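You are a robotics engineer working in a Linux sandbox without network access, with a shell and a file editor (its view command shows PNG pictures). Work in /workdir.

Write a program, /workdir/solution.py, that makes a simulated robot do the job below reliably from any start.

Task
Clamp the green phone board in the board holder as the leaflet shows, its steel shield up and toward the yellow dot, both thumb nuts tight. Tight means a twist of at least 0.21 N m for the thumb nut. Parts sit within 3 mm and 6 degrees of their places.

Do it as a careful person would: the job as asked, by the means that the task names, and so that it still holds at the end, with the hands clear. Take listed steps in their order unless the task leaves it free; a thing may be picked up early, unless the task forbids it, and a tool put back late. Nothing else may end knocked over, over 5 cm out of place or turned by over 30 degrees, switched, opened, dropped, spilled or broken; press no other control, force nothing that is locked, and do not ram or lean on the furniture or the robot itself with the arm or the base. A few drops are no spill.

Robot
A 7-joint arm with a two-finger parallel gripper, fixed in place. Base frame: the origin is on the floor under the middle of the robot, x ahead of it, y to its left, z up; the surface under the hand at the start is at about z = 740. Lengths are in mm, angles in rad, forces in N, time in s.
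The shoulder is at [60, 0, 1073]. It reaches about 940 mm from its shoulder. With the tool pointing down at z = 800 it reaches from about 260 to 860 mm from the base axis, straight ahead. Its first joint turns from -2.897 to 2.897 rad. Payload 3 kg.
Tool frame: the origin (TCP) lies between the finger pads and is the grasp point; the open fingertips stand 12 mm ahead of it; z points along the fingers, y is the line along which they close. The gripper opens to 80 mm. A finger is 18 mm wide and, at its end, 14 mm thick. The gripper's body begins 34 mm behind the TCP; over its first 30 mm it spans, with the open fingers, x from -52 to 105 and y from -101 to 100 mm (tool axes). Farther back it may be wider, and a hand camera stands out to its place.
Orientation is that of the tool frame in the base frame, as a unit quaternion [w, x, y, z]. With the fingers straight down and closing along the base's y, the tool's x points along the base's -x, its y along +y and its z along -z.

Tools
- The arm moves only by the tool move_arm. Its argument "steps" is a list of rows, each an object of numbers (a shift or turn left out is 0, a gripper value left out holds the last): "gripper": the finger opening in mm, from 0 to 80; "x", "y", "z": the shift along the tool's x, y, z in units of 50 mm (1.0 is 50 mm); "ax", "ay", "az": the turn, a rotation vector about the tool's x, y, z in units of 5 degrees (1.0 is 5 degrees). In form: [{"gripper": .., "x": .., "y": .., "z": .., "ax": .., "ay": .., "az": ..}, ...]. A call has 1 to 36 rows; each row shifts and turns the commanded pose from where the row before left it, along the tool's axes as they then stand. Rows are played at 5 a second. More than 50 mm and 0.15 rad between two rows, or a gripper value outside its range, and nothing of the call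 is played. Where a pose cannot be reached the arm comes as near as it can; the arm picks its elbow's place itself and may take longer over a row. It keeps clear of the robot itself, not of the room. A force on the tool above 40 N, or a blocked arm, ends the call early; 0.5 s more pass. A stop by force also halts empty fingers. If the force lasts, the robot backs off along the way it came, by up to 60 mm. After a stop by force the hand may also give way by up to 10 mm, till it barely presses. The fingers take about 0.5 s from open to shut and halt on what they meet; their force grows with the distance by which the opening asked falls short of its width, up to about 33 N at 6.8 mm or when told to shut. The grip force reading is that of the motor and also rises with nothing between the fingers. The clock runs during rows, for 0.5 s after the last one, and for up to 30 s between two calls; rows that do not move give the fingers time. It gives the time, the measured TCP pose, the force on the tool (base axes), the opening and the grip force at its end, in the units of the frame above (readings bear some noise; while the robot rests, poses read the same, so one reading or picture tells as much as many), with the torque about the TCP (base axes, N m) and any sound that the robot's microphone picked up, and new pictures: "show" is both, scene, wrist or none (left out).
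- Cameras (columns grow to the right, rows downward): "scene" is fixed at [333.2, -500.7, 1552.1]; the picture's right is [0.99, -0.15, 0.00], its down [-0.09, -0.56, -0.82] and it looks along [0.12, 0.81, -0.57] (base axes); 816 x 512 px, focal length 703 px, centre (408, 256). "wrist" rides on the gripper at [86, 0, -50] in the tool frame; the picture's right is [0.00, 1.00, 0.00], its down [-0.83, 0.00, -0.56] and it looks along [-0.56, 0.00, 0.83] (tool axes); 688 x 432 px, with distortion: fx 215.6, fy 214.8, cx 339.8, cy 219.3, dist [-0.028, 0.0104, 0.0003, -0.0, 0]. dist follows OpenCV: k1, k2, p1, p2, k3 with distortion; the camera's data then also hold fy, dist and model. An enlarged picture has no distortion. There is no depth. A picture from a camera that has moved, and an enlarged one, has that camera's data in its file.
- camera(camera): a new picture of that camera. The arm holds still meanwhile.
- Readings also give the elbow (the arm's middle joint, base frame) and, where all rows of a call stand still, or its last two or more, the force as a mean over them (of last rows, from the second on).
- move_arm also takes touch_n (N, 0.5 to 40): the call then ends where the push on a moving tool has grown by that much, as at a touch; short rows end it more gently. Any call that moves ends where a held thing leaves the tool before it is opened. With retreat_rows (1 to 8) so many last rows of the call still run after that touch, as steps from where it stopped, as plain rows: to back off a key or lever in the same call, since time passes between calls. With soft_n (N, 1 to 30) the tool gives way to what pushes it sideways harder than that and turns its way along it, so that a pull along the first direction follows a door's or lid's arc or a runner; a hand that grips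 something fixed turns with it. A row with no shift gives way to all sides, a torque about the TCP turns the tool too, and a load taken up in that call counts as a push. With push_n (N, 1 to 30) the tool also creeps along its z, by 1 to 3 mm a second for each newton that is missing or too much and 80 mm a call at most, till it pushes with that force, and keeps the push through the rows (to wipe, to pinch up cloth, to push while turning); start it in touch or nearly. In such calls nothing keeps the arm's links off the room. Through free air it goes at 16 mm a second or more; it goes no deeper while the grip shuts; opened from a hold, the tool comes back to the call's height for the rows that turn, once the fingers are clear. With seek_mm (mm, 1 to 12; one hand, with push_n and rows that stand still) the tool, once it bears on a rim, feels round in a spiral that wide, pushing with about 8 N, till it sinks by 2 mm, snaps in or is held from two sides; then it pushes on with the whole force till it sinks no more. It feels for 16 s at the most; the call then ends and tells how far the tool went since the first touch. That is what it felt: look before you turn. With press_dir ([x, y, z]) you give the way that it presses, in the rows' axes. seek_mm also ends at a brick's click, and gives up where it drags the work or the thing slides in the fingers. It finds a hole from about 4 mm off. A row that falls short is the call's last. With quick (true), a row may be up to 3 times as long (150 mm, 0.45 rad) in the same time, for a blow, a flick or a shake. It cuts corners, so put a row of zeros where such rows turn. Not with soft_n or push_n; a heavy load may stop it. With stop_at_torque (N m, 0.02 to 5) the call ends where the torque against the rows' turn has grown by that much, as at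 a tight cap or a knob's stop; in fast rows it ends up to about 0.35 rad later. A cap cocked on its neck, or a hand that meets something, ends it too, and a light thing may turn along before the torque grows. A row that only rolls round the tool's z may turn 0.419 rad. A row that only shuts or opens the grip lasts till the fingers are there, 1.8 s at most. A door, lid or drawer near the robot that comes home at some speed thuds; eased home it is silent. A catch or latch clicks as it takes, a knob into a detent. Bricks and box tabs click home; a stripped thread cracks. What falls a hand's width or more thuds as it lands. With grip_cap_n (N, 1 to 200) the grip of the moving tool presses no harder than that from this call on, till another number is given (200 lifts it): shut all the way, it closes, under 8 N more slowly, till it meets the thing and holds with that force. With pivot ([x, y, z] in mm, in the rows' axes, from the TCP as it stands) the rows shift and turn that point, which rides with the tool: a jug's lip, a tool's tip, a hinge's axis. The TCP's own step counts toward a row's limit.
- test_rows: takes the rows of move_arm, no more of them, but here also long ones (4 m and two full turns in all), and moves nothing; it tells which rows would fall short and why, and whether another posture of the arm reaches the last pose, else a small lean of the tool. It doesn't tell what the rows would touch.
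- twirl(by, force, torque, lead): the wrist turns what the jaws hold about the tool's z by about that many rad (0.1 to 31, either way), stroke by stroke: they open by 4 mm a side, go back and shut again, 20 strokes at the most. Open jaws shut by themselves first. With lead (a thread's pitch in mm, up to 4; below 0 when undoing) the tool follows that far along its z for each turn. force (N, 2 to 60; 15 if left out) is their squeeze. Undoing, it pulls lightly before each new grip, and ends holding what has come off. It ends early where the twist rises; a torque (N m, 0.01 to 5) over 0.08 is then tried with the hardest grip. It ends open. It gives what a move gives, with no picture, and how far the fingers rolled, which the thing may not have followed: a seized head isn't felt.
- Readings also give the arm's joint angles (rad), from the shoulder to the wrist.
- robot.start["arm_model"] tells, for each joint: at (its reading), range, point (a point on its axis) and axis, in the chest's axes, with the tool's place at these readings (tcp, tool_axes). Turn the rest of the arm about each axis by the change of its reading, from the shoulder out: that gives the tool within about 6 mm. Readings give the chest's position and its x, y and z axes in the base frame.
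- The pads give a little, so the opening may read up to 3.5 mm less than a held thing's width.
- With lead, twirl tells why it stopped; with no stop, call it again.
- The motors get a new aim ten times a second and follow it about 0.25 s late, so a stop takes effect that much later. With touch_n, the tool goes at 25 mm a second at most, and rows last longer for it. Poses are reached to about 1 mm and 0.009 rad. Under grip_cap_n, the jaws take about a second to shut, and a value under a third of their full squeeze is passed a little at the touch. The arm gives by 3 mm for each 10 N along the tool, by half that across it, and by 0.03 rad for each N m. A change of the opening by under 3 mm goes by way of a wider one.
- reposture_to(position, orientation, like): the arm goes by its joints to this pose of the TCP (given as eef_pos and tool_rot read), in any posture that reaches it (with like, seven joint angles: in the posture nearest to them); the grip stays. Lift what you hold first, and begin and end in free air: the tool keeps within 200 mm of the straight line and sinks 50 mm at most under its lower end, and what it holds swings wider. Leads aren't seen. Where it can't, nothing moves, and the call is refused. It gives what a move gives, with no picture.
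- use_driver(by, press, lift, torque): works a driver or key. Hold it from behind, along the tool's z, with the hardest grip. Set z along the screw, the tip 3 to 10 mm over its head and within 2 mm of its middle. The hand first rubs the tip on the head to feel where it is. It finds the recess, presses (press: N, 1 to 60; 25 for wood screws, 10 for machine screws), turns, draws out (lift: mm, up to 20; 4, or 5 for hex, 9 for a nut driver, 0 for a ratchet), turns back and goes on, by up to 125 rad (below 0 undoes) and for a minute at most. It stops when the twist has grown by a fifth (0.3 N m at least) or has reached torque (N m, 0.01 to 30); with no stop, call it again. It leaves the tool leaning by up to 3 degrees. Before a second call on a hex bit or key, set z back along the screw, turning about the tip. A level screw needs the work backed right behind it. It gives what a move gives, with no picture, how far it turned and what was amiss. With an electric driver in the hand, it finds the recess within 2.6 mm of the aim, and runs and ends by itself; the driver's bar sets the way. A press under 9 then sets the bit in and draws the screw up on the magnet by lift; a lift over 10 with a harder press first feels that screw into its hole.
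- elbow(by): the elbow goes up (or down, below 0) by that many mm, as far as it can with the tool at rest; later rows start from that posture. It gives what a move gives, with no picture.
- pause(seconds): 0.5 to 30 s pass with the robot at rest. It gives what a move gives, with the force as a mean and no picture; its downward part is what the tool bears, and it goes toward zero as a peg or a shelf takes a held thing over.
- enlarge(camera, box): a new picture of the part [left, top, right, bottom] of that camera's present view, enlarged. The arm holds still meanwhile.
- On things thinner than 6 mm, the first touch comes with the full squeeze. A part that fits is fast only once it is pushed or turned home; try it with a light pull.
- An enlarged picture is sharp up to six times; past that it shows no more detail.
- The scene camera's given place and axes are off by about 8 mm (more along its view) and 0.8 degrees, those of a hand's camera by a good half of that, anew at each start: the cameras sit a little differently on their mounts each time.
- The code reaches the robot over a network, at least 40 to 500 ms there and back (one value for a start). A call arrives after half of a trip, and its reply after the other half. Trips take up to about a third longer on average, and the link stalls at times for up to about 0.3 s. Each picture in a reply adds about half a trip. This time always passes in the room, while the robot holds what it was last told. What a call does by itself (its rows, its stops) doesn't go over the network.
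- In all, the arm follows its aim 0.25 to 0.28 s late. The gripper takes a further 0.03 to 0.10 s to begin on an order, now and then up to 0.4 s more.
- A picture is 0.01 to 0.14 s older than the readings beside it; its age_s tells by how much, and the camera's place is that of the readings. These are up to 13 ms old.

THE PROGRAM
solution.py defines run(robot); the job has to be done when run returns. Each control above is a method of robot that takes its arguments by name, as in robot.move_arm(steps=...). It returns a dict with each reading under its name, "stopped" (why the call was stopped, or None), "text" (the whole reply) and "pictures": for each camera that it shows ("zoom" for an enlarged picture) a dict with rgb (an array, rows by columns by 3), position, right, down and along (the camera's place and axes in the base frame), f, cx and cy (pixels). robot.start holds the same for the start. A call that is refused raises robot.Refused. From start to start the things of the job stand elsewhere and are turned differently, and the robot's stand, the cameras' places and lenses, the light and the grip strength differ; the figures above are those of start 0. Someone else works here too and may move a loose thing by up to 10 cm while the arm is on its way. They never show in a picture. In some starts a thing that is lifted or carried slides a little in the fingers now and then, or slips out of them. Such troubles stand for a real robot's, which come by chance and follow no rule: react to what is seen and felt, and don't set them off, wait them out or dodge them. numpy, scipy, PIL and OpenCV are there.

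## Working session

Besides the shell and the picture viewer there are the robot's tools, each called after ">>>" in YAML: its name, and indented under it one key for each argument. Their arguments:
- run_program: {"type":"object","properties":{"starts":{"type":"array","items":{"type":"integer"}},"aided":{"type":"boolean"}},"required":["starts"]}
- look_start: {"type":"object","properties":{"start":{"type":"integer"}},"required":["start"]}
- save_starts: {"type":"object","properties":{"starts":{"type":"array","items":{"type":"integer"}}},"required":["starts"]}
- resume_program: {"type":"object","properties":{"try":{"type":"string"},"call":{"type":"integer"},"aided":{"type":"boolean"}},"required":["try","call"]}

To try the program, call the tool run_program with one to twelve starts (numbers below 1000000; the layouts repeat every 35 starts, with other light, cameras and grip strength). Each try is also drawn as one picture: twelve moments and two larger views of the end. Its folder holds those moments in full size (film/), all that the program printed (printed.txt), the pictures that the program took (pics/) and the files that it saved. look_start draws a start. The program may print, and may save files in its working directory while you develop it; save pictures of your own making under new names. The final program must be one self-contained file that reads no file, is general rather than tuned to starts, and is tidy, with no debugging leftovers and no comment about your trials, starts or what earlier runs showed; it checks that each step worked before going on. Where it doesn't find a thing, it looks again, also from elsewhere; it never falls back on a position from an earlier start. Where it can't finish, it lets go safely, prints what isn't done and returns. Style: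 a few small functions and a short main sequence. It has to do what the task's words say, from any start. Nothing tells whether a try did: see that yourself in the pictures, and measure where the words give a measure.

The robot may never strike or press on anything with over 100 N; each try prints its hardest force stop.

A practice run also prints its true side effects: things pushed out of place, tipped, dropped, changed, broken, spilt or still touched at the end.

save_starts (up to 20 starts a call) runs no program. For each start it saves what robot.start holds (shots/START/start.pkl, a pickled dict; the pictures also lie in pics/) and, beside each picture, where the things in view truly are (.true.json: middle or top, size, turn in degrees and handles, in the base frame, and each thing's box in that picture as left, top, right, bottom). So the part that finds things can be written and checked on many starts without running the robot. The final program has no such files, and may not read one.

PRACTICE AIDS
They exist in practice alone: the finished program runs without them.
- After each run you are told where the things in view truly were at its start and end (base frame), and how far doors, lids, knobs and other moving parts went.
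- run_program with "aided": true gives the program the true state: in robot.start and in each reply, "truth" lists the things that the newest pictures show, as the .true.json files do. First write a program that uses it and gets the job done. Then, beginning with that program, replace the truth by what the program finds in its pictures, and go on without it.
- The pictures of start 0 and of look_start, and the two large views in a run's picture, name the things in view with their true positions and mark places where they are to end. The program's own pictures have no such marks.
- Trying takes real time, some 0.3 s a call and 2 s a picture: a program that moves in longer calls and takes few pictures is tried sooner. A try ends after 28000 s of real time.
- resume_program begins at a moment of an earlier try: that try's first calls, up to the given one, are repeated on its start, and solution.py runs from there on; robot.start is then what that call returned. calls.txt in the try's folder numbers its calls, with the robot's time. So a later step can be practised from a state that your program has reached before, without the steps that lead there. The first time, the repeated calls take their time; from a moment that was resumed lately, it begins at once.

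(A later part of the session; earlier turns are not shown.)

>>> run_program:
  starts: [400,412,413,414,415,416,417,418,419,420,421,422]

```text
start 400: the program ran to its end; ended at 934 s after 384 calls; force stops 0; side effects: none; picture: runs/043_start400/film.png
truly, at the start (base frame, mm): jaw block middle [-4.0, 693.0, 749.0], turned -128.0 degrees; clamp bar middle [2.0, 500.0, 744.0], turned -44.0 degrees; jaw block middle [420.0, 472.0, 749.0], turned 162.0 degrees; clamp bar middle [346.0, 603.0, 744.0], turned 92.0 degrees; green phone board middle [144.0, 530.0, 752.0], turned -19.0 degrees; thumb nut middle [39.0, 438.0, 747.0], turned 57.0 degrees; thumb nut middle [216.0, 753.0, 747.0], turned -2.0 degrees
truly, at the end (base frame, mm): jaw block middle [130.0, 640.0, 761.0], turned -180.0 degrees; clamp bar middle [270.0, 640.0, 770.0], turned 0.0 degrees; jaw block middle [270.0, 640.0, 761.0], turned 0.0 degrees; clamp bar middle [130.0, 640.0, 770.0], turned 180.0 degrees; green phone board middle [200.0, 641.0, 767.0], turned 0.0 degrees; thumb nut middle [272.0, 640.0, 780.0], turned -97.0 degrees; thumb nut middle [128.0, 640.0, 780.0], turned -98.0 degrees; board holder leaflet middle [204.0, 914.0, 873.0], turned -6.0 degrees
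[ 44   79.5]   STOPPED move_arm stopped in row 3: the held thing left the tool; the commanded pose is now the measured one
[267  614.0] TWIST 0.27 ff 20.0
[378  920.4] TWIST 0.263 ff 20.3
[384  933.7] cpu 57

start 412: the program ran to its end; ended at 763 s after 326 calls; force stops 0; side effects: none; picture: runs/043_start412/film.png
truly, at the start (base frame, mm): jaw block middle [616.0, 549.0, 749.0], turned 32.0 degrees; clamp bar middle [444.0, 453.0, 744.0], turned -58.0 degrees; jaw block middle [728.0, 248.0, 749.0], turned 61.0 degrees; clamp bar middle [689.0, 327.0, 744.0], turned -97.0 degrees; green phone board middle [491.0, 345.0, 755.0], turned -35.0 degrees; thumb nut middle [570.0, 169.0, 747.0], turned -45.0 degrees; thumb nut middle [570.0, 245.0, 747.0], turned 163.0 degrees
truly, at the end (base frame, mm): jaw block middle [643.0, 403.0, 761.0], turned -44.0 degrees; clamp bar middle [544.0, 502.0, 770.0], turned 135.0 degrees; jaw block middle [544.0, 502.0, 761.0], turned 134.0 degrees; clamp bar middle [644.0, 403.0, 770.0], turned -45.0 degrees; green phone board middle [593.0, 452.0, 767.0], turned -45.0 degrees; thumb nut middle [543.0, 503.0, 780.0], turned -3.0 degrees; thumb nut middle [645.0, 402.0, 780.0], turned -142.0 degrees; board holder leaflet middle [817.0, 593.0, 873.0], turned -38.0 degrees
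[251  512.4] TWIST 0.323 ff 25.8
[320  752.6] TWIST 0.327 ff 25.9
[326  763.0] cpu 47

start 413: the program ran to its end; ended at 799 s after 314 calls; force stops 0; side effects: none; picture: runs/043_start413/film.png
truly, at the start (base frame, mm): jaw block middle [227.0, 768.0, 749.0], turned 70.0 degrees; clamp bar middle [459.0, 616.0, 744.0], turned 156.0 degrees; jaw block middle [563.0, 592.0, 749.0], turned 119.0 degrees; clamp bar middle [515.0, 679.0, 744.0], turned -163.0 degrees; green phone board middle [285.0, 553.0, 751.0], turned -9.0 degrees; thumb nut middle [124.0, 567.0, 747.0], turned -93.0 degrees; thumb nut middle [192.0, 692.0, 747.0], turned -47.0 degrees
truly, at the end (base frame, mm): jaw block middle [280.0, 690.0, 761.0], turned 179.0 degrees; clamp bar middle [420.0, 690.0, 770.0], turned 0.0 degrees; jaw block middle [420.0, 690.0, 761.0], turned 0.0 degrees; clamp bar middle [279.0, 690.0, 770.0], turned 180.0 degrees; green phone board middle [350.0, 689.0, 767.0], turned 0.0 degrees; thumb nut middle [278.0, 690.0, 780.0], turned -76.0 degrees; thumb nut middle [422.0, 690.0, 780.0], turned 106.0 degrees; board holder leaflet middle [363.0, 958.0, 873.0], turned -1.0 degrees
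[243  535.5] TWIST 0.363 ff 43.2
[308  788.6] TWIST 0.33 ff 35.9
[314  798.7] cpu 47

start 414: the program ran to its end; ended at 931 s after 324 calls; force stops 0; side effects: none; picture: runs/043_start414/film.png
truly, at the start (base frame, mm): jaw block middle [333.0, 547.0, 749.0], turned 68.0 degrees; clamp bar middle [571.0, 566.0, 744.0], turned 99.0 degrees; jaw block middle [625.0, 303.0, 749.0], turned -175.0 degrees; clamp bar middle [343.0, 410.0, 744.0], turned -150.0 degrees; green phone board middle [423.0, 433.0, 752.0], turned -41.0 degrees; thumb nut middle [272.0, 492.0, 747.0], turned 170.0 degrees; thumb nut middle [772.0, 261.0, 747.0], turned 132.0 degrees
truly, at the end (base frame, mm): jaw block middle [608.0, 438.0, 761.0], turned -44.0 degrees; clamp bar middle [608.0, 438.0, 770.0], turned -45.0 degrees; jaw block middle [509.0, 537.0, 761.0], turned 134.0 degrees; clamp bar middle [509.0, 538.0, 770.0], turned 135.0 degrees; green phone board middle [558.0, 487.0, 767.0], turned -45.0 degrees; thumb nut middle [610.0, 437.0, 780.0], turned 149.0 degrees; thumb nut middle [508.0, 539.0, 780.0], turned 174.0 degrees; board holder leaflet middle [721.0, 684.0, 873.0], turned -46.0 degrees
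Starting over: the jaw block is not seen where it should be
[252  647.4] TWIST 0.337 ff 32.7
[318  917.6] TWIST 0.357 ff 33.6
[324  930.9] cpu 74

start 415: the program ran to its end; ended at 800 s after 327 calls; force stops 0; side effects: none; picture: runs/043_start415/film.png
truly, at the start (base frame, mm): jaw block middle [625.0, 274.0, 749.0], turned 125.0 degrees; clamp bar middle [470.0, 523.0, 744.0], turned -99.0 degrees; jaw block middle [632.0, 130.0, 749.0], turned 80.0 degrees; clamp bar middle [735.0, 413.0, 744.0], turned -105.0 degrees; green phone board middle [500.0, 350.0, 755.0], turned -37.0 degrees; thumb nut middle [511.0, 442.0, 747.0], turned -126.0 degrees; thumb nut middle [782.0, 322.0, 747.0], turned 89.0 degrees
truly, at the end (base frame, mm): jaw block middle [643.0, 402.0, 761.0], turned -44.0 degrees; clamp bar middle [545.0, 502.0, 770.0], turned 136.0 degrees; jaw block middle [545.0, 502.0, 761.0], turned 135.0 degrees; clamp bar middle [644.0, 403.0, 770.0], turned -45.0 degrees; green phone board middle [593.0, 452.0, 767.0], turned -45.0 degrees; thumb nut middle [543.0, 503.0, 780.0], turned -87.0 degrees; thumb nut middle [645.0, 401.0, 780.0], turned 126.0 degrees; board holder leaflet middle [811.0, 583.0, 873.0], turned -49.0 degrees
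[250  541.6] TWIST 0.36 ff 28.1
[321  788.8] TWIST 0.333 ff 27.9
[327  800.0] cpu 50

start 416: the program ran to its end; ended at 831 s after 342 calls; force stops 0; side effects: none; picture: runs/043_start416/film.png
truly, at the start (base frame, mm): jaw block middle [97.0, 669.0, 749.0], turned -39.0 degrees; clamp bar middle [93.0, 554.0, 744.0], turned -174.0 degrees; jaw block middle [413.0, 537.0, 749.0], turned -5.0 degrees; clamp bar middle [122.0, 372.0, 744.0], turned -25.0 degrees; green phone board middle [134.0, 479.0, 743.0], turned -20.0 degrees; thumb nut middle [491.0, 454.0, 747.0], turned -172.0 degrees; thumb nut middle [402.0, 424.0, 747.0], turned -42.0 degrees
truly, at the end (base frame, mm): jaw block middle [180.0, 590.0, 761.0], turned 180.0 degrees; clamp bar middle [320.0, 590.0, 770.0], turned 0.0 degrees; jaw block middle [320.0, 590.0, 761.0], turned 0.0 degrees; clamp bar middle [180.0, 590.0, 770.0], turned 179.0 degrees; green phone board middle [250.0, 590.0, 767.0], turned 0.0 degrees; thumb nut middle [322.0, 590.0, 780.0], turned -100.0 degrees; thumb nut middle [178.0, 590.0, 780.0], turned -13.0 degrees; board holder leaflet middle [270.0, 874.0, 873.0], turned 0.0 degrees
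Starting over: the clamp bar is not seen where it should be
[264  554.8] TWIST 0.327 ff 32.4
[336  819.8] TWIST 0.363 ff 31.8
[342  830.5] cpu 65

start 417: the program ran to its end; ended at 831 s after 317 calls; force stops 0; side effects: none; picture: runs/043_start417/film.png
truly, at the start (base frame, mm): jaw block middle [357.0, 599.0, 749.0], turned -29.0 degrees; clamp bar middle [364.0, 477.0, 744.0], turned 59.0 degrees; jaw block middle [615.0, 391.0, 749.0], turned 92.0 degrees; clamp bar middle [590.0, 250.0, 744.0], turned 40.0 degrees; green phone board middle [462.0, 423.0, 754.0], turned -47.0 degrees; thumb nut middle [376.0, 417.0, 747.0], turned -62.0 degrees; thumb nut middle [486.0, 536.0, 747.0], turned 54.0 degrees
truly, at the end (base frame, mm): jaw block middle [608.0, 509.0, 761.0], turned -45.0 degrees; clamp bar middle [509.0, 608.0, 770.0], turned 135.0 degrees; jaw block middle [509.0, 608.0, 761.0], turned 135.0 degrees; clamp bar middle [608.0, 509.0, 770.0], turned -45.0 degrees; green phone board middle [559.0, 559.0, 767.0], turned -45.0 degrees; thumb nut middle [610.0, 508.0, 780.0], turned -23.0 degrees; thumb nut middle [508.0, 609.0, 780.0], turned 82.0 degrees; board holder leaflet middle [690.0, 714.0, 873.0], turned -58.0 degrees
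[251  567.2] TWIST 0.333 ff 39.9
[311  818.9] TWIST 0.343 ff 39.9
[317  830.9] cpu 101

start 418: the program ran to its end; ended at 782 s after 334 calls; force stops 0; side effects: none; picture: runs/043_start418/film.png
truly, at the start (base frame, mm): jaw block middle [492.0, 607.0, 749.0], turned 143.0 degrees; clamp bar middle [364.0, 484.0, 744.0], turned 143.0 degrees; jaw block middle [664.0, 618.0, 749.0], turned 163.0 degrees; clamp bar middle [684.0, 338.0, 744.0], turned 9.0 degrees; green phone board middle [494.0, 458.0, 750.0], turned -71.0 degrees; thumb nut middle [564.0, 700.0, 747.0], turned 118.0 degrees; thumb nut middle [404.0, 584.0, 747.0], turned -141.0 degrees
truly, at the end (base frame, mm): jaw block middle [679.0, 438.0, 761.0], turned -45.0 degrees; clamp bar middle [580.0, 537.0, 770.0], turned 135.0 degrees; jaw block middle [580.0, 537.0, 761.0], turned 135.0 degrees; clamp bar middle [679.0, 438.0, 770.0], turned -45.0 degrees; green phone board middle [630.0, 488.0, 767.0], turned -45.0 degrees; thumb nut middle [578.0, 539.0, 780.0], turned 30.0 degrees; thumb nut middle [680.0, 437.0, 780.0], turned -124.0 degrees; board holder leaflet middle [839.0, 686.0, 873.0], turned -39.0 degrees
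[252  523.7] TWIST 0.28 ff 22.4
[328  772.0] TWIST 0.337 ff 23.1
[334  782.1] cpu 47

start 419: the program ran to its end; ended at 967 s after 417 calls; force stops 0; side effects: none; picture: runs/043_start419/film.png
truly, at the start (base frame, mm): jaw block middle [391.0, 553.0, 749.0], turned 47.0 degrees; clamp bar middle [431.0, 430.0, 744.0], turned 157.0 degrees; jaw block middle [705.0, 341.0, 749.0], turned 100.0 degrees; clamp bar middle [590.0, 206.0, 744.0], turned -103.0 degrees; green phone board middle [429.0, 273.0, 751.0], turned -40.0 degrees; thumb nut middle [653.0, 425.0, 747.0], turned -29.0 degrees; thumb nut middle [367.0, 374.0, 747.0], turned 92.0 degrees
truly, at the end (base frame, mm): jaw block middle [608.0, 367.0, 761.0], turned -45.0 degrees; clamp bar middle [510.0, 467.0, 770.0], turned 136.0 degrees; jaw block middle [509.0, 466.0, 761.0], turned 135.0 degrees; clamp bar middle [608.0, 367.0, 770.0], turned -45.0 degrees; green phone board middle [558.0, 417.0, 767.0], turned -45.0 degrees; thumb nut middle [610.0, 366.0, 780.0], turned 157.0 degrees; thumb nut middle [508.0, 468.0, 780.0], turned 125.0 degrees; board holder leaflet middle [733.0, 594.0, 873.0], turned -50.0 degrees
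[271  524.9] TWIST 0.347 ff 31.7
[291  554.7]   STOPPED move_arm stopped in row 7: the held thing left the tool; the commanded pose is now the measured one
[411  957.5] TWIST 0.337 ff 31.9
[417  967.2] cpu 140

start 420: the program ran to its end; ended at 778 s after 304 calls; force stops 0; side effects: none; picture: runs/043_start420/film.png
truly, at the start (base frame, mm): jaw block middle [255.0, 528.0, 749.0], turned -10.0 degrees; clamp bar middle [359.0, 294.0, 744.0], turned 85.0 degrees; jaw block middle [586.0, 541.0, 749.0], turned 48.0 degrees; clamp bar middle [689.0, 526.0, 744.0], turned -6.0 degrees; green phone board middle [505.0, 425.0, 755.0], turned 51.0 degrees; thumb nut middle [479.0, 518.0, 747.0], turned 121.0 degrees; thumb nut middle [403.0, 641.0, 747.0], turned -17.0 degrees
truly, at the end (base frame, mm): jaw block middle [346.0, 473.0, 761.0], turned -135.0 degrees; clamp bar middle [347.0, 474.0, 770.0], turned -135.0 degrees; jaw block middle [446.0, 572.0, 761.0], turned 46.0 degrees; clamp bar middle [446.0, 573.0, 770.0], turned 45.0 degrees; green phone board middle [396.0, 522.0, 767.0], turned 45.0 degrees; thumb nut middle [345.0, 472.0, 780.0], turned -4.0 degrees; thumb nut middle [447.0, 574.0, 780.0], turned -177.0 degrees; board holder leaflet middle [209.0, 716.0, 873.0], turned 43.0 degrees
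Starting over: the clamp bar is not seen where it should be
[237  522.9] TWIST 0.357 ff 35.2
[298  766.0] TWIST 0.343 ff 36.1
[304  777.9] cpu 56

start 421: the program ran to its end; ended at 785 s after 316 calls; force stops 0; side effects: none; picture: runs/043_start421/film.png
truly, at the start (base frame, mm): jaw block middle [379.0, 591.0, 749.0], turned -69.0 degrees; clamp bar middle [436.0, 657.0, 744.0], turned 14.0 degrees; jaw block middle [697.0, 348.0, 749.0], turned -118.0 degrees; clamp bar middle [544.0, 339.0, 744.0], turned 140.0 degrees; green phone board middle [362.0, 473.0, 750.0], turned -49.0 degrees; thumb nut middle [622.0, 442.0, 747.0], turned 43.0 degrees; thumb nut middle [434.0, 511.0, 747.0], turned -19.0 degrees
truly, at the end (base frame, mm): jaw block middle [573.0, 473.0, 761.0], turned -44.0 degrees; clamp bar middle [572.0, 474.0, 770.0], turned -45.0 degrees; jaw block middle [473.0, 573.0, 761.0], turned 135.0 degrees; clamp bar middle [473.0, 572.0, 770.0], turned 133.0 degrees; green phone board middle [523.0, 523.0, 767.0], turned -45.0 degrees; thumb nut middle [472.0, 574.0, 780.0], turned 33.0 degrees; thumb nut middle [574.0, 472.0, 780.0], turned -123.0 degrees; board holder leaflet middle [697.0, 727.0, 873.0], turned -32.0 degrees
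[ 41   62.7]   STOPPED move_arm stopped in row 7: the held thing left the tool; the commanded pose is now the measured one
[248  525.9] TWIST 0.373 ff 27.9
[310  773.2] TWIST 0.343 ff 28.1
[316  784.8] cpu 60

start 422: the program ran to its end; ended at 873 s after 301 calls; force stops 0; side effects: none; picture: runs/043_start422/film.png
truly, at the start (base frame, mm): jaw block middle [593.0, 645.0, 749.0], turned 57.0 degrees; clamp bar middle [555.0, 342.0, 744.0], turned 70.0 degrees; jaw block middle [734.0, 332.0, 749.0], turned -47.0 degrees; clamp bar middle [587.0, 261.0, 744.0], turned -47.0 degrees; green phone board middle [474.0, 407.0, 755.0], turned -48.0 degrees; thumb nut middle [548.0, 484.0, 747.0], turned 28.0 degrees; thumb nut middle [693.0, 391.0, 747.0], turned 174.0 degrees
truly, at the end (base frame, mm): jaw block middle [644.0, 474.0, 761.0], turned -45.0 degrees; clamp bar middle [544.0, 573.0, 770.0], turned 135.0 degrees; jaw block middle [545.0, 573.0, 761.0], turned 135.0 degrees; clamp bar middle [644.0, 473.0, 770.0], turned -44.0 degrees; green phone board middle [595.0, 523.0, 767.0], turned -45.0 degrees; thumb nut middle [645.0, 472.0, 780.0], turned 55.0 degrees; thumb nut middle [543.0, 574.0, 780.0], turned -144.0 degrees; board holder leaflet middle [829.0, 672.0, 873.0], turned -41.0 degrees
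[233  594.9] TWIST 0.33 ff 35.1
[295  859.8] TWIST 0.33 ff 35.5
[301  873.1] cpu 51
```

```bash
cd /workdir; cat tools/ends.py; python tools/ends.py 043; ls runs | tail -15
```

```text
import sys,glob,os,cv2,numpy as np
ims=[]
for r in sys.argv[1:]:
    im=cv2.imread(f'/workdir/runs/{r}/film.png');h,w=im.shape[:2]
    c=im[int(h*.6):,w//2:][130:270,200:440]
    c=cv2.resize(c,None,fx=2,fy=2,interpolation=cv2.INTER_CUBIC);cv2.putText(c,r,(4,18),0,.6,(255,255,255),2);ims.append(c)
while len(ims)%3: ims.append(ims[0]*0)
cv2.imwrite('/tmp/ends.png',np.vstack([np.hstack(ims[k:k+3]) for k in range(0,len(ims),3)]))
041_start410
041_start411
042_start400
043_start400
043_start412
043_start413
043_start414
043_start415
043_start416
043_start417
043_start418
043_start419
043_start420
043_start421
043_start422[ WARN:0@0.013] global loadsave.cpp:275 findDecoder imread_('/workdir/runs/043/film.png'): can't open/read file: check file path/integrity
Traceback (most recent call last):
  File "/workdir/tools/ends.py", line 4, in <module>
    im=cv2.imread(f'/workdir/runs/{r}/film.png');h,w=im.shape[:2]
                                                     ^^^^^^^^
AttributeError: 'NoneType' object has no attribute 'shape'
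```

```bash
cd /workdir; cat src/a_geom.py src/b_view.py src/c_shape.py src/c_things.py src/d_fit.py
```

```text
"""Clamps the phone board in its holder: two jaw blocks, the board, two clamp bars, two thumb nuts.

Things are found by colour and then measured by fitting their edges to enlarged pictures of the hand camera.
Each part is looked at again in the fingers, fed onto its seat by feel, and looked at once more when it is in.
"""
import contextlib
import functools
import itertools
from typing import NamedTuple

import cv2
import numpy as np
from scipy.spatial.transform import Rotation

TABLE_Z = 740.0
SHOULDER = np.array([60.0, 0.0, 1073.0])


# ---------------------------------------------------------------- poses (4 x 4, mm)

def pose(shift=(0, 0, 0), turn=(0, 0, 0)):
    T = np.eye(4)
    T[:3, :3] = cv2.Rodrigues(np.array(turn, float))[0]
    T[:3, 3] = shift
    return T


def flat(x=0.0, y=0.0, z=0.0, yaw=0.0):
    return pose((x, y, z), (0, 0, yaw))


def inv(T):
    return np.linalg.inv(T)


def apply(T, points):
    return np.asarray(points) @ T[:3, :3].T + T[:3, 3]


def turn_of(T):
    return Rotation.from_matrix(T[:3, :3]).as_rotvec()


def yaw_of(T):
    return np.arctan2(T[1, 0], T[0, 0])


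def tilt_of(T):
    return np.arccos(np.clip(T[2, 2], -1, 1))


def apart(A, B):
    return np.linalg.norm(A[:3, 3] - B[:3, 3])


def alike(A, B, within):
    return apart(A, B) < within and np.linalg.norm(turn_of(inv(A) @ B)) < 0.2


def raised(T, height):
    return flat(z=height) @ T


def unit(v):
    return v / np.maximum(np.linalg.norm(v, axis=-1, keepdims=True), 1e-9)


CAMERA_IN_TOOL = pose((86.2, 0, -51.6), (0, -0.597, 0)) @ flat(yaw=np.pi / 2)


# ---------------------------------------------------------------- pictures

class View:
    """A picture with its camera; mount corrects the camera's reported pose."""

    def __init__(self, picture, mount=np.eye(4), opening=80):
        self.picture, self.mount, self.opening = picture, mount, opening
        self.reported = np.eye(4)
        axes = np.column_stack([picture["right"], picture["down"], picture["along"]])
        self.reported[:3, :3] = Rotation.from_matrix(axes).as_matrix()
        self.reported[:3, 3] = picture["position"]
        self.image = (picture["rgb"].astype(np.float32) / 128) ** 2.2 + 0.04
        self.size = np.array(self.image.shape[1::-1])

    @property
    def camera(self):
        return self.reported @ self.mount

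    def project(self, points):
        p = self.picture
        local = apply(inv(self.camera), points)
        x, y = np.moveaxis(local[..., :2] / np.maximum(local[..., 2:], 1e-3), -1, 0)
        k1, k2, p1, p2, k3 = p.get("dist", np.zeros(5))
        r2 = np.minimum(x * x + y * y, 9)
        radial = 1 + r2 * (k1 + r2 * (k2 + r2 * k3))
        x, y = x * radial + 2 * p1 * x * y + p2 * (r2 + 2 * x * x), y * radial + 2 * p2 * x * y + p1 * (r2 + 2 * y * y)
        return np.stack([p["f"] * x + p["cx"], p.get("fy", p["f"]) * y + p["cy"]], -1)

    def shows(self, pixels, margin=0):
        return np.all((pixels > margin) & (pixels < self.size - margin), -1)

    def sample(self, pixels):
        at = np.clip(pixels - 0.5, -10, 10000).astype(np.float32)
        return cv2.remap(self.image, at[..., 0], at[..., 1], cv2.INTER_LINEAR, borderMode=cv2.BORDER_REPLICATE)


def table_colour(colours):
    """Of colours given as (red less green, blue less green, green), the greenest one that is common, whatever the light."""
    some = colours[::len(colours) // 1000 + 1]
    counts = (np.linalg.norm(some[:, None, :2] - some[:, :2], axis=-1) < 0.04).sum(1)
    colour = min(some[counts > 0.08 * counts.max()], key=lambda colour: colour[0] + colour[1])
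    for _ in range(4):
        colour = np.median(some[np.linalg.norm(some[:, :2] - colour[:2], axis=1) < 0.07], 0)
    return colour


class TopMap:
    """A picture redrawn as seen from above at one height, sorted by colour against the table's."""

    def __init__(self, view, middle, half, z, step):
        self.z, self.step, self.corner = z, step, np.asarray(middle[:2]) - half
        ticks = np.arange(0, 2 * half, step)
        self.points = np.stack(np.broadcast_arrays(*np.meshgrid(ticks, ticks), 0), -1) + [*self.corner, z]
        pixels = view.project(self.points)
        self.seen = view.shows(pixels)
        r, g, b = np.moveaxis(np.log(view.sample(pixels)), -1, 0) / 2.2
        cells = np.stack([r - g, b - g, g], -1)
        red, blue, light = np.moveaxis(cells - table_colour(cells[self.seen]), -1, 0)
        colours = {
            "table": (np.hypot(red, blue) < 0.1) & (light > -0.7),
            "blue": (blue > 0.36) & (blue - red > 0.42),
            "brass": (blue < -0.3) & (red > 0.1),
            "green": (red < -0.22) & (blue < 0.1),
            "grey": (red > 0.04) & (blue > 0.02) & (red + blue > 0.17) & (abs(red - blue) < 0.25),
            "black": (light < -0.45) & (red > 0.0) & (blue > 0.0) & (abs(red - blue) < 0.25)}
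        near_green = cv2.blur(colours["green"].astype(np.float32), 2 * (int(70 / step),)) > 0.06
        colours["green"] = near_green & ~(colours["table"] | colours["black"] | colours["blue"])
        self.masks = {name: (mask & self.seen).astype(np.float32) for name, mask in colours.items()}

    def at(self, mask, points):
        cell = np.clip(np.round((points[..., :2] - self.corner) / self.step).astype(int), 0, len(mask) - 1)
        return mask[cell[..., 1], cell[..., 0]]

    def share(self, mask, size, yaw, ring=0.0):
        """For each place, how much of a rectangle there (or of a ring round it) the mask covers."""
        reach = int((np.hypot(*size) / 2 + 1.5 * ring) / self.step) + 1
        x, y = np.meshgrid(*2 * [np.arange(-reach, reach + 1) * self.step])
        c, s = np.cos(yaw), np.sin(yaw)
        beyond = np.maximum(abs(c * x + s * y) - size[0] / 2, abs(c * y - s * x) - size[1] / 2)
        kernel = ((beyond > ring / 3) & (beyond < ring) if ring else beyond < 0).astype(np.float32)
        return cv2.filter2D(mask, -1, kernel / kernel.sum(), borderType=cv2.BORDER_CONSTANT)

    def rectangles(self, inside, outside, size, count, turns=24):
        """The best matches of a rectangle, as (score, pose)."""
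        yaws = np.arange(turns) * np.pi / turns
        scores = np.array([self.share(inside, size, a) * self.share(outside, size, a, 9 + self.step) for a in yaws])
        best, found = scores.max(0), []
        for _ in range(count):
            row, col = np.unravel_index(best.argmax(), best.shape)
            found.append((best[row, col], flat(*self.points[row, col], yaws[scores[:, row, col].argmax()])))
            best[np.linalg.norm(self.points - self.points[row, col], axis=-1) < 0.9 * min(size)] = -1
        return found


# ---------------------------------------------------------------- shapes

def box(x0, x1, y0, y1, z0, z1):
    return np.array([(x0, y0), (x1, y0), (x1, y1), (x0, y1)], float), z0, z1


def polygon(x, y, radius, sides, z0, z1):
    a = (np.arange(sides) + 0.5) * 2 * np.pi / sides
    return np.column_stack([x + radius * np.cos(a), y + radius * np.sin(a)]), z0, z1


class Shape:
    """Upright convex prisms. Those in `drawn`, and the level circles (x, y, z, radius, 1 or -1 for facing up or down),
    give the edges sought in pictures."""

    def __init__(self, drawn=(), plain=(), circles=(), spacing=1.5, rounding=0.5, bevelled=False):
        self.bevelled = bevelled
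        self.faces = [self.planes(*prism) for prism in (*drawn, *plain)]
        edges = [self.without_seams(self.prism_edges(*prism, spacing, rounding)) for prism in drawn]
        edges += [self.circle_edges(*circle) for circle in circles]
        self.edges = np.concatenate(edges) if edges else None
        self.on_circle = np.concatenate([np.full(len(e), k >= len(drawn)) for k, e in enumerate(edges)] or [[]])
        self.skin = np.concatenate([self.prism_edges(*prism, np.ptp(prism[0]) ** 0.5 / 2, 0)[:, 0] for prism in (*drawn, *plain)])
        self.vertices = np.array([(*xy, z) for outline, *heights in (*drawn, *plain) for xy in outline for z in heights])
        self.low, self.high = self.skin.min(0), self.skin.max(0)
        self.size, self.middle = self.high - self.low, (self.high + self.low) / 2
        self.corners = np.array(list(itertools.product(*zip(self.low, self.high))))

    @staticmethod
    def planes(outline, z0, z1):
        along = unit(np.roll(outline, -1, 0) - outline)
        normals = np.column_stack([along[:, 1], -along[:, 0], 0 * along[:, 0]])
        return np.vstack([normals, (0, 0, 1), (0, 0, -1)]), np.r_[(normals[:, :2] * outline).sum(1), z1, -z0]

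    @classmethod
    def prism_edges(cls, outline, z0, z1, spacing, rounding):
        """Rows of (point, direction, normal of one face, normal of the other)."""
        normals, rows = cls.planes(outline, z0, z1)[0], []
        for k, (a, b) in enumerate(zip(outline, np.roll(outline, -1, 0))):
            lines = [((*a, z1), (*b, z1), normals[-2]), ((*a, z0), (*b, z0), normals[-1])]
            if rounding < 1:
                lines.append(((*a, z0), (*a, z1), normals[(k - 1) % len(outline)]))
            for start, end, other in lines:
                span = np.subtract(end, start)
                length = np.linalg.norm(span)
                rows += [(start + span * s / length, span / length, normals[k], other)
                         for s in np.linspace(rounding, length - rounding, int(length / spacing) + 2)]
        return np.array(rows)

    def without_seams(self, edges):
        """Leaves out the edges where one prism goes on flush into the next."""
        filled = sum(self.distance(edges[:, 0] + a * edges[:, 2] + b * edges[:, 3]) < 0 for a in (-0.1, 0.1) for b in (-0.1, 0.1))
        return edges[(filled % 2 == 1) | ((edges[:, 2] * edges[:, 3]).sum(1) > 0.1)]

    @staticmethod
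    def circle_edges(x, y, z, radius, side):
        angles = np.arange(28) * 2 * np.pi / 28
        return np.array([((x + radius * c, y + radius * s, z), (-s, c, 0), (0, 0, side), (0, 0, side))
                         for c, s in zip(np.cos(angles), np.sin(angles))])

    def distance(self, points):
        return np.min([(normals @ points.T - offsets[:, None]).max(0) for normals, offsets in self.faces], 0)

    def hides(self, points, eye, grown):
        hidden = np.zeros(len(points), bool)
        for normals, offsets in self.faces:
            rate = (eye - points) @ normals.T
            cross = (offsets + grown - points @ normals.T) / np.where(abs(rate) < 1e-9, 1e-9, rate)
            enter, leave = np.where(rate < 0, cross, 0).max(1), np.where(rate < 0, 1, cross).min(1)
            hidden |= np.maximum(enter, 0) < np.minimum(leave, 1)
        return hidden


class Thing(NamedTuple):
    shape: Shape
    T: np.ndarray


def lowest(*things):
    """How far the lowest point of some things is above the table."""
    return min(apply(T, shape.vertices)[:, 2].min() for shape, T in things) - TABLE_Z


def gap(a, b):
    """The room between two things, below zero where they overlap."""
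    a_in_b = inv(b.T) @ a.T
    corners = apply(a_in_b, a.shape.corners)
    coarse = np.maximum(corners.min(0) - b.shape.high, b.shape.low - corners.max(0)).max()
    if coarse > 20:
        return coarse
    return min(b.shape.distance(apply(a_in_b, a.shape.skin)).min(), a.shape.distance(apply(inv(a_in_b), b.shape.skin)).min())


@functools.cache
def hand_shape(opening, with_camera=True):
    w = opening / 2
    fingers = [box(-x, x, *sorted((side * (w + y0), side * (w + y1))), z0, z1) for side in (-1, 1) for x, y0, y1, z0, z1 in
               ((9, 0, 14.7, -6, 12), (9.5, 7, 21, -15, -6), (10.5, 10, 26, -34, -15))]
    body = [box(-30, 30, -104, 104, -130, -32), box(-55, -30, -18, 18, -85, -39), box(-50, 50, -50, 50, -260, -100)]
    return Shape(plain=fingers + body + [box(30, 108, -17, 17, -95, -32)] * with_camera)


# ---------------------------------------------------------------- the holder and its parts

class Hold(NamedTuple):
    """A way to take a part between the pads."""
    frame: np.ndarray   # on the face that is to be up, with y across the pads
    width: float
    places: np.ndarray  # where along x the fingers may stand
    bites: tuple        # how far below that face the fingertips may reach


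def holds(prism, bites, inset, widest=60, yaws=(0,)):
    """The holds on a box, from all its sides; where it stands tall, the fingers reach deeper."""
    outline, z0, z1 = prism
    low, high, found = np.r_[outline.min(0), z0], np.r_[outline.max(0), z1], []
    for yaw, turn in itertools.product(yaws, Rotation.create_group("O")):
        length, width, height = abs((high - low) @ turn.as_matrix())
        frame, end = flat(yaw=yaw) @ pose((low + high) / 2, turn.as_rotvec()) @ flat(z=height / 2), max(0, length / 2 - inset)
        if 20 < width < widest:
            found.append(Hold(frame, width, np.linspace(-end, end, 1 + 2 * int(np.ceil(end / 7))), bites if height < 20 else (21, 19)))
    return found


class Part(Shape):
    """A loose part. lookalikes: turns that look the same from afar; entry: its height over the base where it starts into
    its seat; flips and sides: the turns that lay it on its top and stand it on a side."""

    def __init__(self, name, colour, lookalikes, entry, flips, sides, ways, **shape):
        super().__init__(**shape)
        self.name, self.colour, self.lookalikes, self.entry = name, colour, np.radians(lookalikes), entry
        self.flips, self.sides, self.holds = np.radians(flips), np.radians(sides), ways


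def bores(top):
    return [(x, 0, z, radius, side) for x, radius in ((2, 3.35), (18, 2.85)) for z, side in ((top, 1), (0, -1))]


BASE_Z, STUD_X, STUD_TOP = TABLE_Z + 12, 72.0, 35.0
BASE = Shape([box(-111.8, 111.8, -39.85, 39.85, -12, -0.2)],
             [polygon(side * x, 0, r, 6, 0, h) for side in (-1, 1) for x, r, h in ((STUD_X, 3.3, STUD_TOP), (88, 2.8, 24))],
             [(x, y, 0.3, 2.7, 1) for x in (-104.3, 104.3) for y in (-32, 32)], spacing=3, rounding=4, bevelled=True)
STAND = Shape([box(-44.9, 44.9, -33.9, 33.9, 0, 3), box(-38, -30, -30, 30, 3, 12), box(30, 38, -30, 30, 3, 12)], spacing=2.5, rounding=2)
LEAFLET = Shape(plain=[box(-330, 330, -7, 150, 0, 310)])
SHIELD = box(-39.9, -8.2, -19.8, 19.9, 1.6, 4.4)

BLOCK = Part("jaw block", "blue", (0, 90, 180, 270), STUD_TOP, [(0, 173, 0)], [(0, 90, 0), (0, -90, 0), (90, 0, 0), (-90, 0, 0)],
             holds(box(-25, 25, -28.9, 28.9, 0, 12.1), (10.5, 7), 8),
             drawn=[box(-14.5, 25, -28.9, 28.9, 0, 13.6), box(-25, -14.5, -28.9, 28.9, 0, 12.1)], circles=bores(13.6),
             plain=[box(x0, x1, *sorted((side * y, side * 28.9)), 12, 18)
                    for side in (-1, 1) for x0, x1, y in ((-25, -14.5, 25.5), (-14.5, -10, 15))])
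BOARD = Part("phone board", "green", (0, 180), 18, [(180, 0, 0)], [],
             holds(box(-55, 55, -25, 25, 0, 1.6), (9, 7, 4.8), 13) + holds(SHIELD, (4,), 6, widest=35),
             drawn=[box(-55, 55, -25, 25, 1.3, 1.6), SHIELD, box(0, 15, -1.9, 13, 1.6, 3), box(24.1, 38, 6.1, 18.9, 1.6, 5.5),
                    box(22.1, 39.9, -19.9, -4.1, 1.6, 3.7)], plain=[box(-55, 55, -25, 25, 0, 1.3)], spacing=2.5)
BAR = Part("clamp bar", "black", (0, 180), STUD_TOP, [], [(90, 0, 0), (0, 90, 0), (0, -90, 0)],
           holds(box(-23.9, 23.9, -11.9, 11.9, 0, 8), (6, 4), 5),
           drawn=[box(-23.9, 23.9, -11.9, 11.9, 0, 8)], circles=bores(8), rounding=3)
NUT = Part("thumb nut", "brass", (0, 10, 20), STUD_TOP, [(180, 0, 0)], [(90, 0, 0)],
           holds(box(-13.5, 13.5, -13.5, 13.5, 5, 14), (12, 7.5), 7.5, yaws=np.radians((0, 30, 60))),
           drawn=[polygon(0, 0, 14, 12, 5, 13.9)], plain=[polygon(0, 0, 8, 12, 0, 5)],
           circles=[(0, 0, 14, 3.35, 1), (0, 0, 0, 3.35, -1), (0, 0, 0, 8, -1)], rounding=0.9)


# ---------------------------------------------------------------- fitting shapes to pictures

class Fit(NamedTuple):
    T: np.ndarray
    outline: float      # share of the visible edges that the picture shows
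    circles: float      # the same for holes and marks; where none show, a little less than the outline's
    evidence: float     # edge points met less those missed
    mount: np.ndarray


def visible_edges(view, shape, T, others):
    eye = apply(inv(T), view.camera[:3, 3])
    points = shape.edges[:, 0]
    facing = np.einsum("nk,nfk->nf", unit(eye - points), shape.edges[:, 2:])
    keep = (facing.max(1) > 0.05) & view.shows(view.project(apply(T, points)), 4) & ~shape.hides(points, eye, -0.1)
    if shape.bevelled:
        keep &= shape.on_circle | ((facing[:, 0] < 0.05) & (points[:, 2] > shape.low[2]))
    hand = Thing(hand_shape(view.opening, False), view.reported @ inv(CAMERA_IN_TOOL))
    for other in (*others, hand):
        there = inv(other.T) @ T
        keep &= ~other.shape.hides(apply(there, points), apply(there, eye), 0.4)
        if other.shape is BASE:
            keep &= ~shape.on_circle | (BASE.distance(apply(there, points)) > 3)
    return keep


def edge_candidates(view, points, directions, reach):
    """Across each projected edge point, the four best steps in colour: their offsets (mm) and strengths."""
    pixels = view.project(points)
    along = unit(view.project(points + 0.1 * directions) - pixels)
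    across = along[:, ::-1] * [-1, 1]
    scale = view.picture["f"] / apply(inv(view.camera), points)[:, 2]
    step = np.maximum(reach * scale / 24, 0.3)
    line = pixels[:, None] + (np.arange(-26, 27) * step[:, None])[..., None] * across[:, None]
    half = (np.maximum(step, 0.9)[:, None] * across)[:, None]
    left, right = (sum(view.sample(line + k * along[:, None] + side * half) for k in (-2, -1, 0, 1, 2)) for side in (-1, 1))
    g = np.linalg.norm((right - left) / (right + left).mean(1, keepdims=True), axis=-1)
    before, middle, after = g[:, :-2], g[:, 1:-1], g[:, 2:]
    peaks = np.where((middle > before) & (middle >= after), middle, 0)
    offsets = np.arange(-25, 26) + 0.5 * (before - after) / np.minimum(before - 2 * middle + after, -1e-6)
    best = np.argsort(-peaks, axis=1)[:, :4]
    peaks = np.take_along_axis(peaks, best, 1)
    strengths = peaks ** 2 / (peaks ** 2 + 0.07 ** 2) * (0.6 + 0.4 * peaks / (peaks[:, :1] + 1e-6))
    return pixels, across / scale[:, None], np.take_along_axis(offsets, best, 1) * (step / scale)[:, None], strengths, scale


def agreement(offsets, strengths, predicted, tolerance):
    """For each prediction and edge point, the best candidate's weight and its offset."""
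    weights = strengths * np.exp(-0.5 * ((offsets - predicted[..., None]) / tolerance[:, None]) ** 2)
    best = weights.argmax(-1)[..., None]
    return np.take_along_axis(weights, best, -1)[..., 0], np.take_along_axis(np.broadcast_to(offsets, weights.shape), best, -1)[..., 0]


def best_step(x, slopes, offsets, strengths, scale, reach, extra):
    """The change of x that best lays the edges on their candidates, sought from no change and from some extra guesses."""
    scatter = np.minimum(1, 0.4 * reach / (np.sqrt((slopes ** 2).mean(0)) + 1e-9))
    steps = np.vstack([0 * x, np.random.default_rng(0).normal(size=(extra, len(x))) * scatter])
    for share in (0.3, 0.2, 0.14, 0.1, 0.1):
        tolerance = np.maximum(share * reach, 0.8 / scale)
        weights, targets = agreement(offsets, strengths, steps @ slopes.T, tolerance)
        trust = weights / (4 * tolerance ** 2)
        normal = (slopes.T * trust[:, None]) @ slopes + np.eye(len(x))
        steps = np.linalg.solve(normal, ((trust * targets) @ slopes - x)[..., None])[..., 0]
    return steps[(weights.sum(1) - 0.5 * ((x + steps) ** 2).sum(1)).argmax()]


def fit(shape, T, views, spread, reaches, others=(), mount_spread=None):
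    """Moves a shape from T till its edges lie on the pictures'. spread: how far off T may be (3 shifts, 3 turns, own axes)."""
    spread = np.r_[spread, mount_spread] if mount_spread is not None else np.array(spread, float)
    mount, x = views[0].mount, np.zeros(len(spread))

    def placed(x):
        v = x * spread
        if len(v) > 6:
            for view in views:
                view.mount = mount @ pose(v[6:9], v[9:])
        return T @ pose(v[:3], v[3:6])

    for level, reach in enumerate(reaches):
        rows = []
        for view in views:
            now = placed(x)
            keep = visible_edges(view, shape, now, others)
            if keep.sum() < 12:
                continue
            points, directions = shape.edges[keep, 0], shape.edges[keep, 1] @ now[:3, :3].T
            pixels, across, offsets, strengths, scale = edge_candidates(view, apply(now, points), directions, reach)
            slopes = [((view.project(apply(placed(x + 0.01 * e), points)) - pixels) * across).sum(1) * 100 for e in np.eye(len(x))]
            rows.append((np.transpose(slopes), offsets, strengths, scale, shape.on_circle[keep]))
        if not rows:
            return Fit(placed(0 * x), 0.0, 0.0, 0.0, mount)
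        slopes, offsets, strengths, scale, on_circle = map(np.concatenate, zip(*rows))
        step = best_step(x, slopes, offsets, strengths, scale, reach, 0 if level else 40)
        x = x + step
    met = agreement(offsets, strengths, slopes @ step, np.maximum(0.3 + 0.2 * on_circle, 1.2 / scale))[0]
    outline = met[~on_circle].sum() / max((~on_circle).sum(), 20)
    circles = met[on_circle].mean() if on_circle.sum() > 13 else outline - 0.05
    return Fit(placed(x), outline, circles, (met - 0.45).sum(), views[0].mount)


def sunk(thing, others):
    """How deep a thing's edges or its middle lie in the table or in other things."""
    points = apply(thing.T, np.vstack([thing.shape.skin, thing.shape.middle]))
    return -min([lowest(thing)] + [shape.distance(apply(inv(T), points)).min() for shape, T in others])


def best_fit(shape, stages, view, others, axes=np.eye(4)):
    """Fits stage by stage, each (starts, spread along the axes, reaches), till a fit that is not upside down leaves
    no doubt. Returns the best convincing pose, or None; one that hangs in the air counts for less."""
    good = []
    for starts, spread, reaches in stages:
        for T in starts:
            found = fit(shape, T, [view], np.sqrt(np.reshape(spread, (2, 3)) ** 2 @ (inv(axes) @ T)[:3, :3] ** 2).ravel(), reaches, others)
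            match, depth = min(found.outline, found.circles), sunk(Thing(shape, found.T), others)
            if match > 0.58 and found.evidence > 20 and depth < 3.5:
                good.append((found.evidence * (1 if depth > -3.5 else 0.75), match, found.T))
        if any(match > 0.68 and tilt_of(T) < 2 for _, match, T in good):
            break
    return max(good, key=lambda option: option[0])[2] if good else None
```

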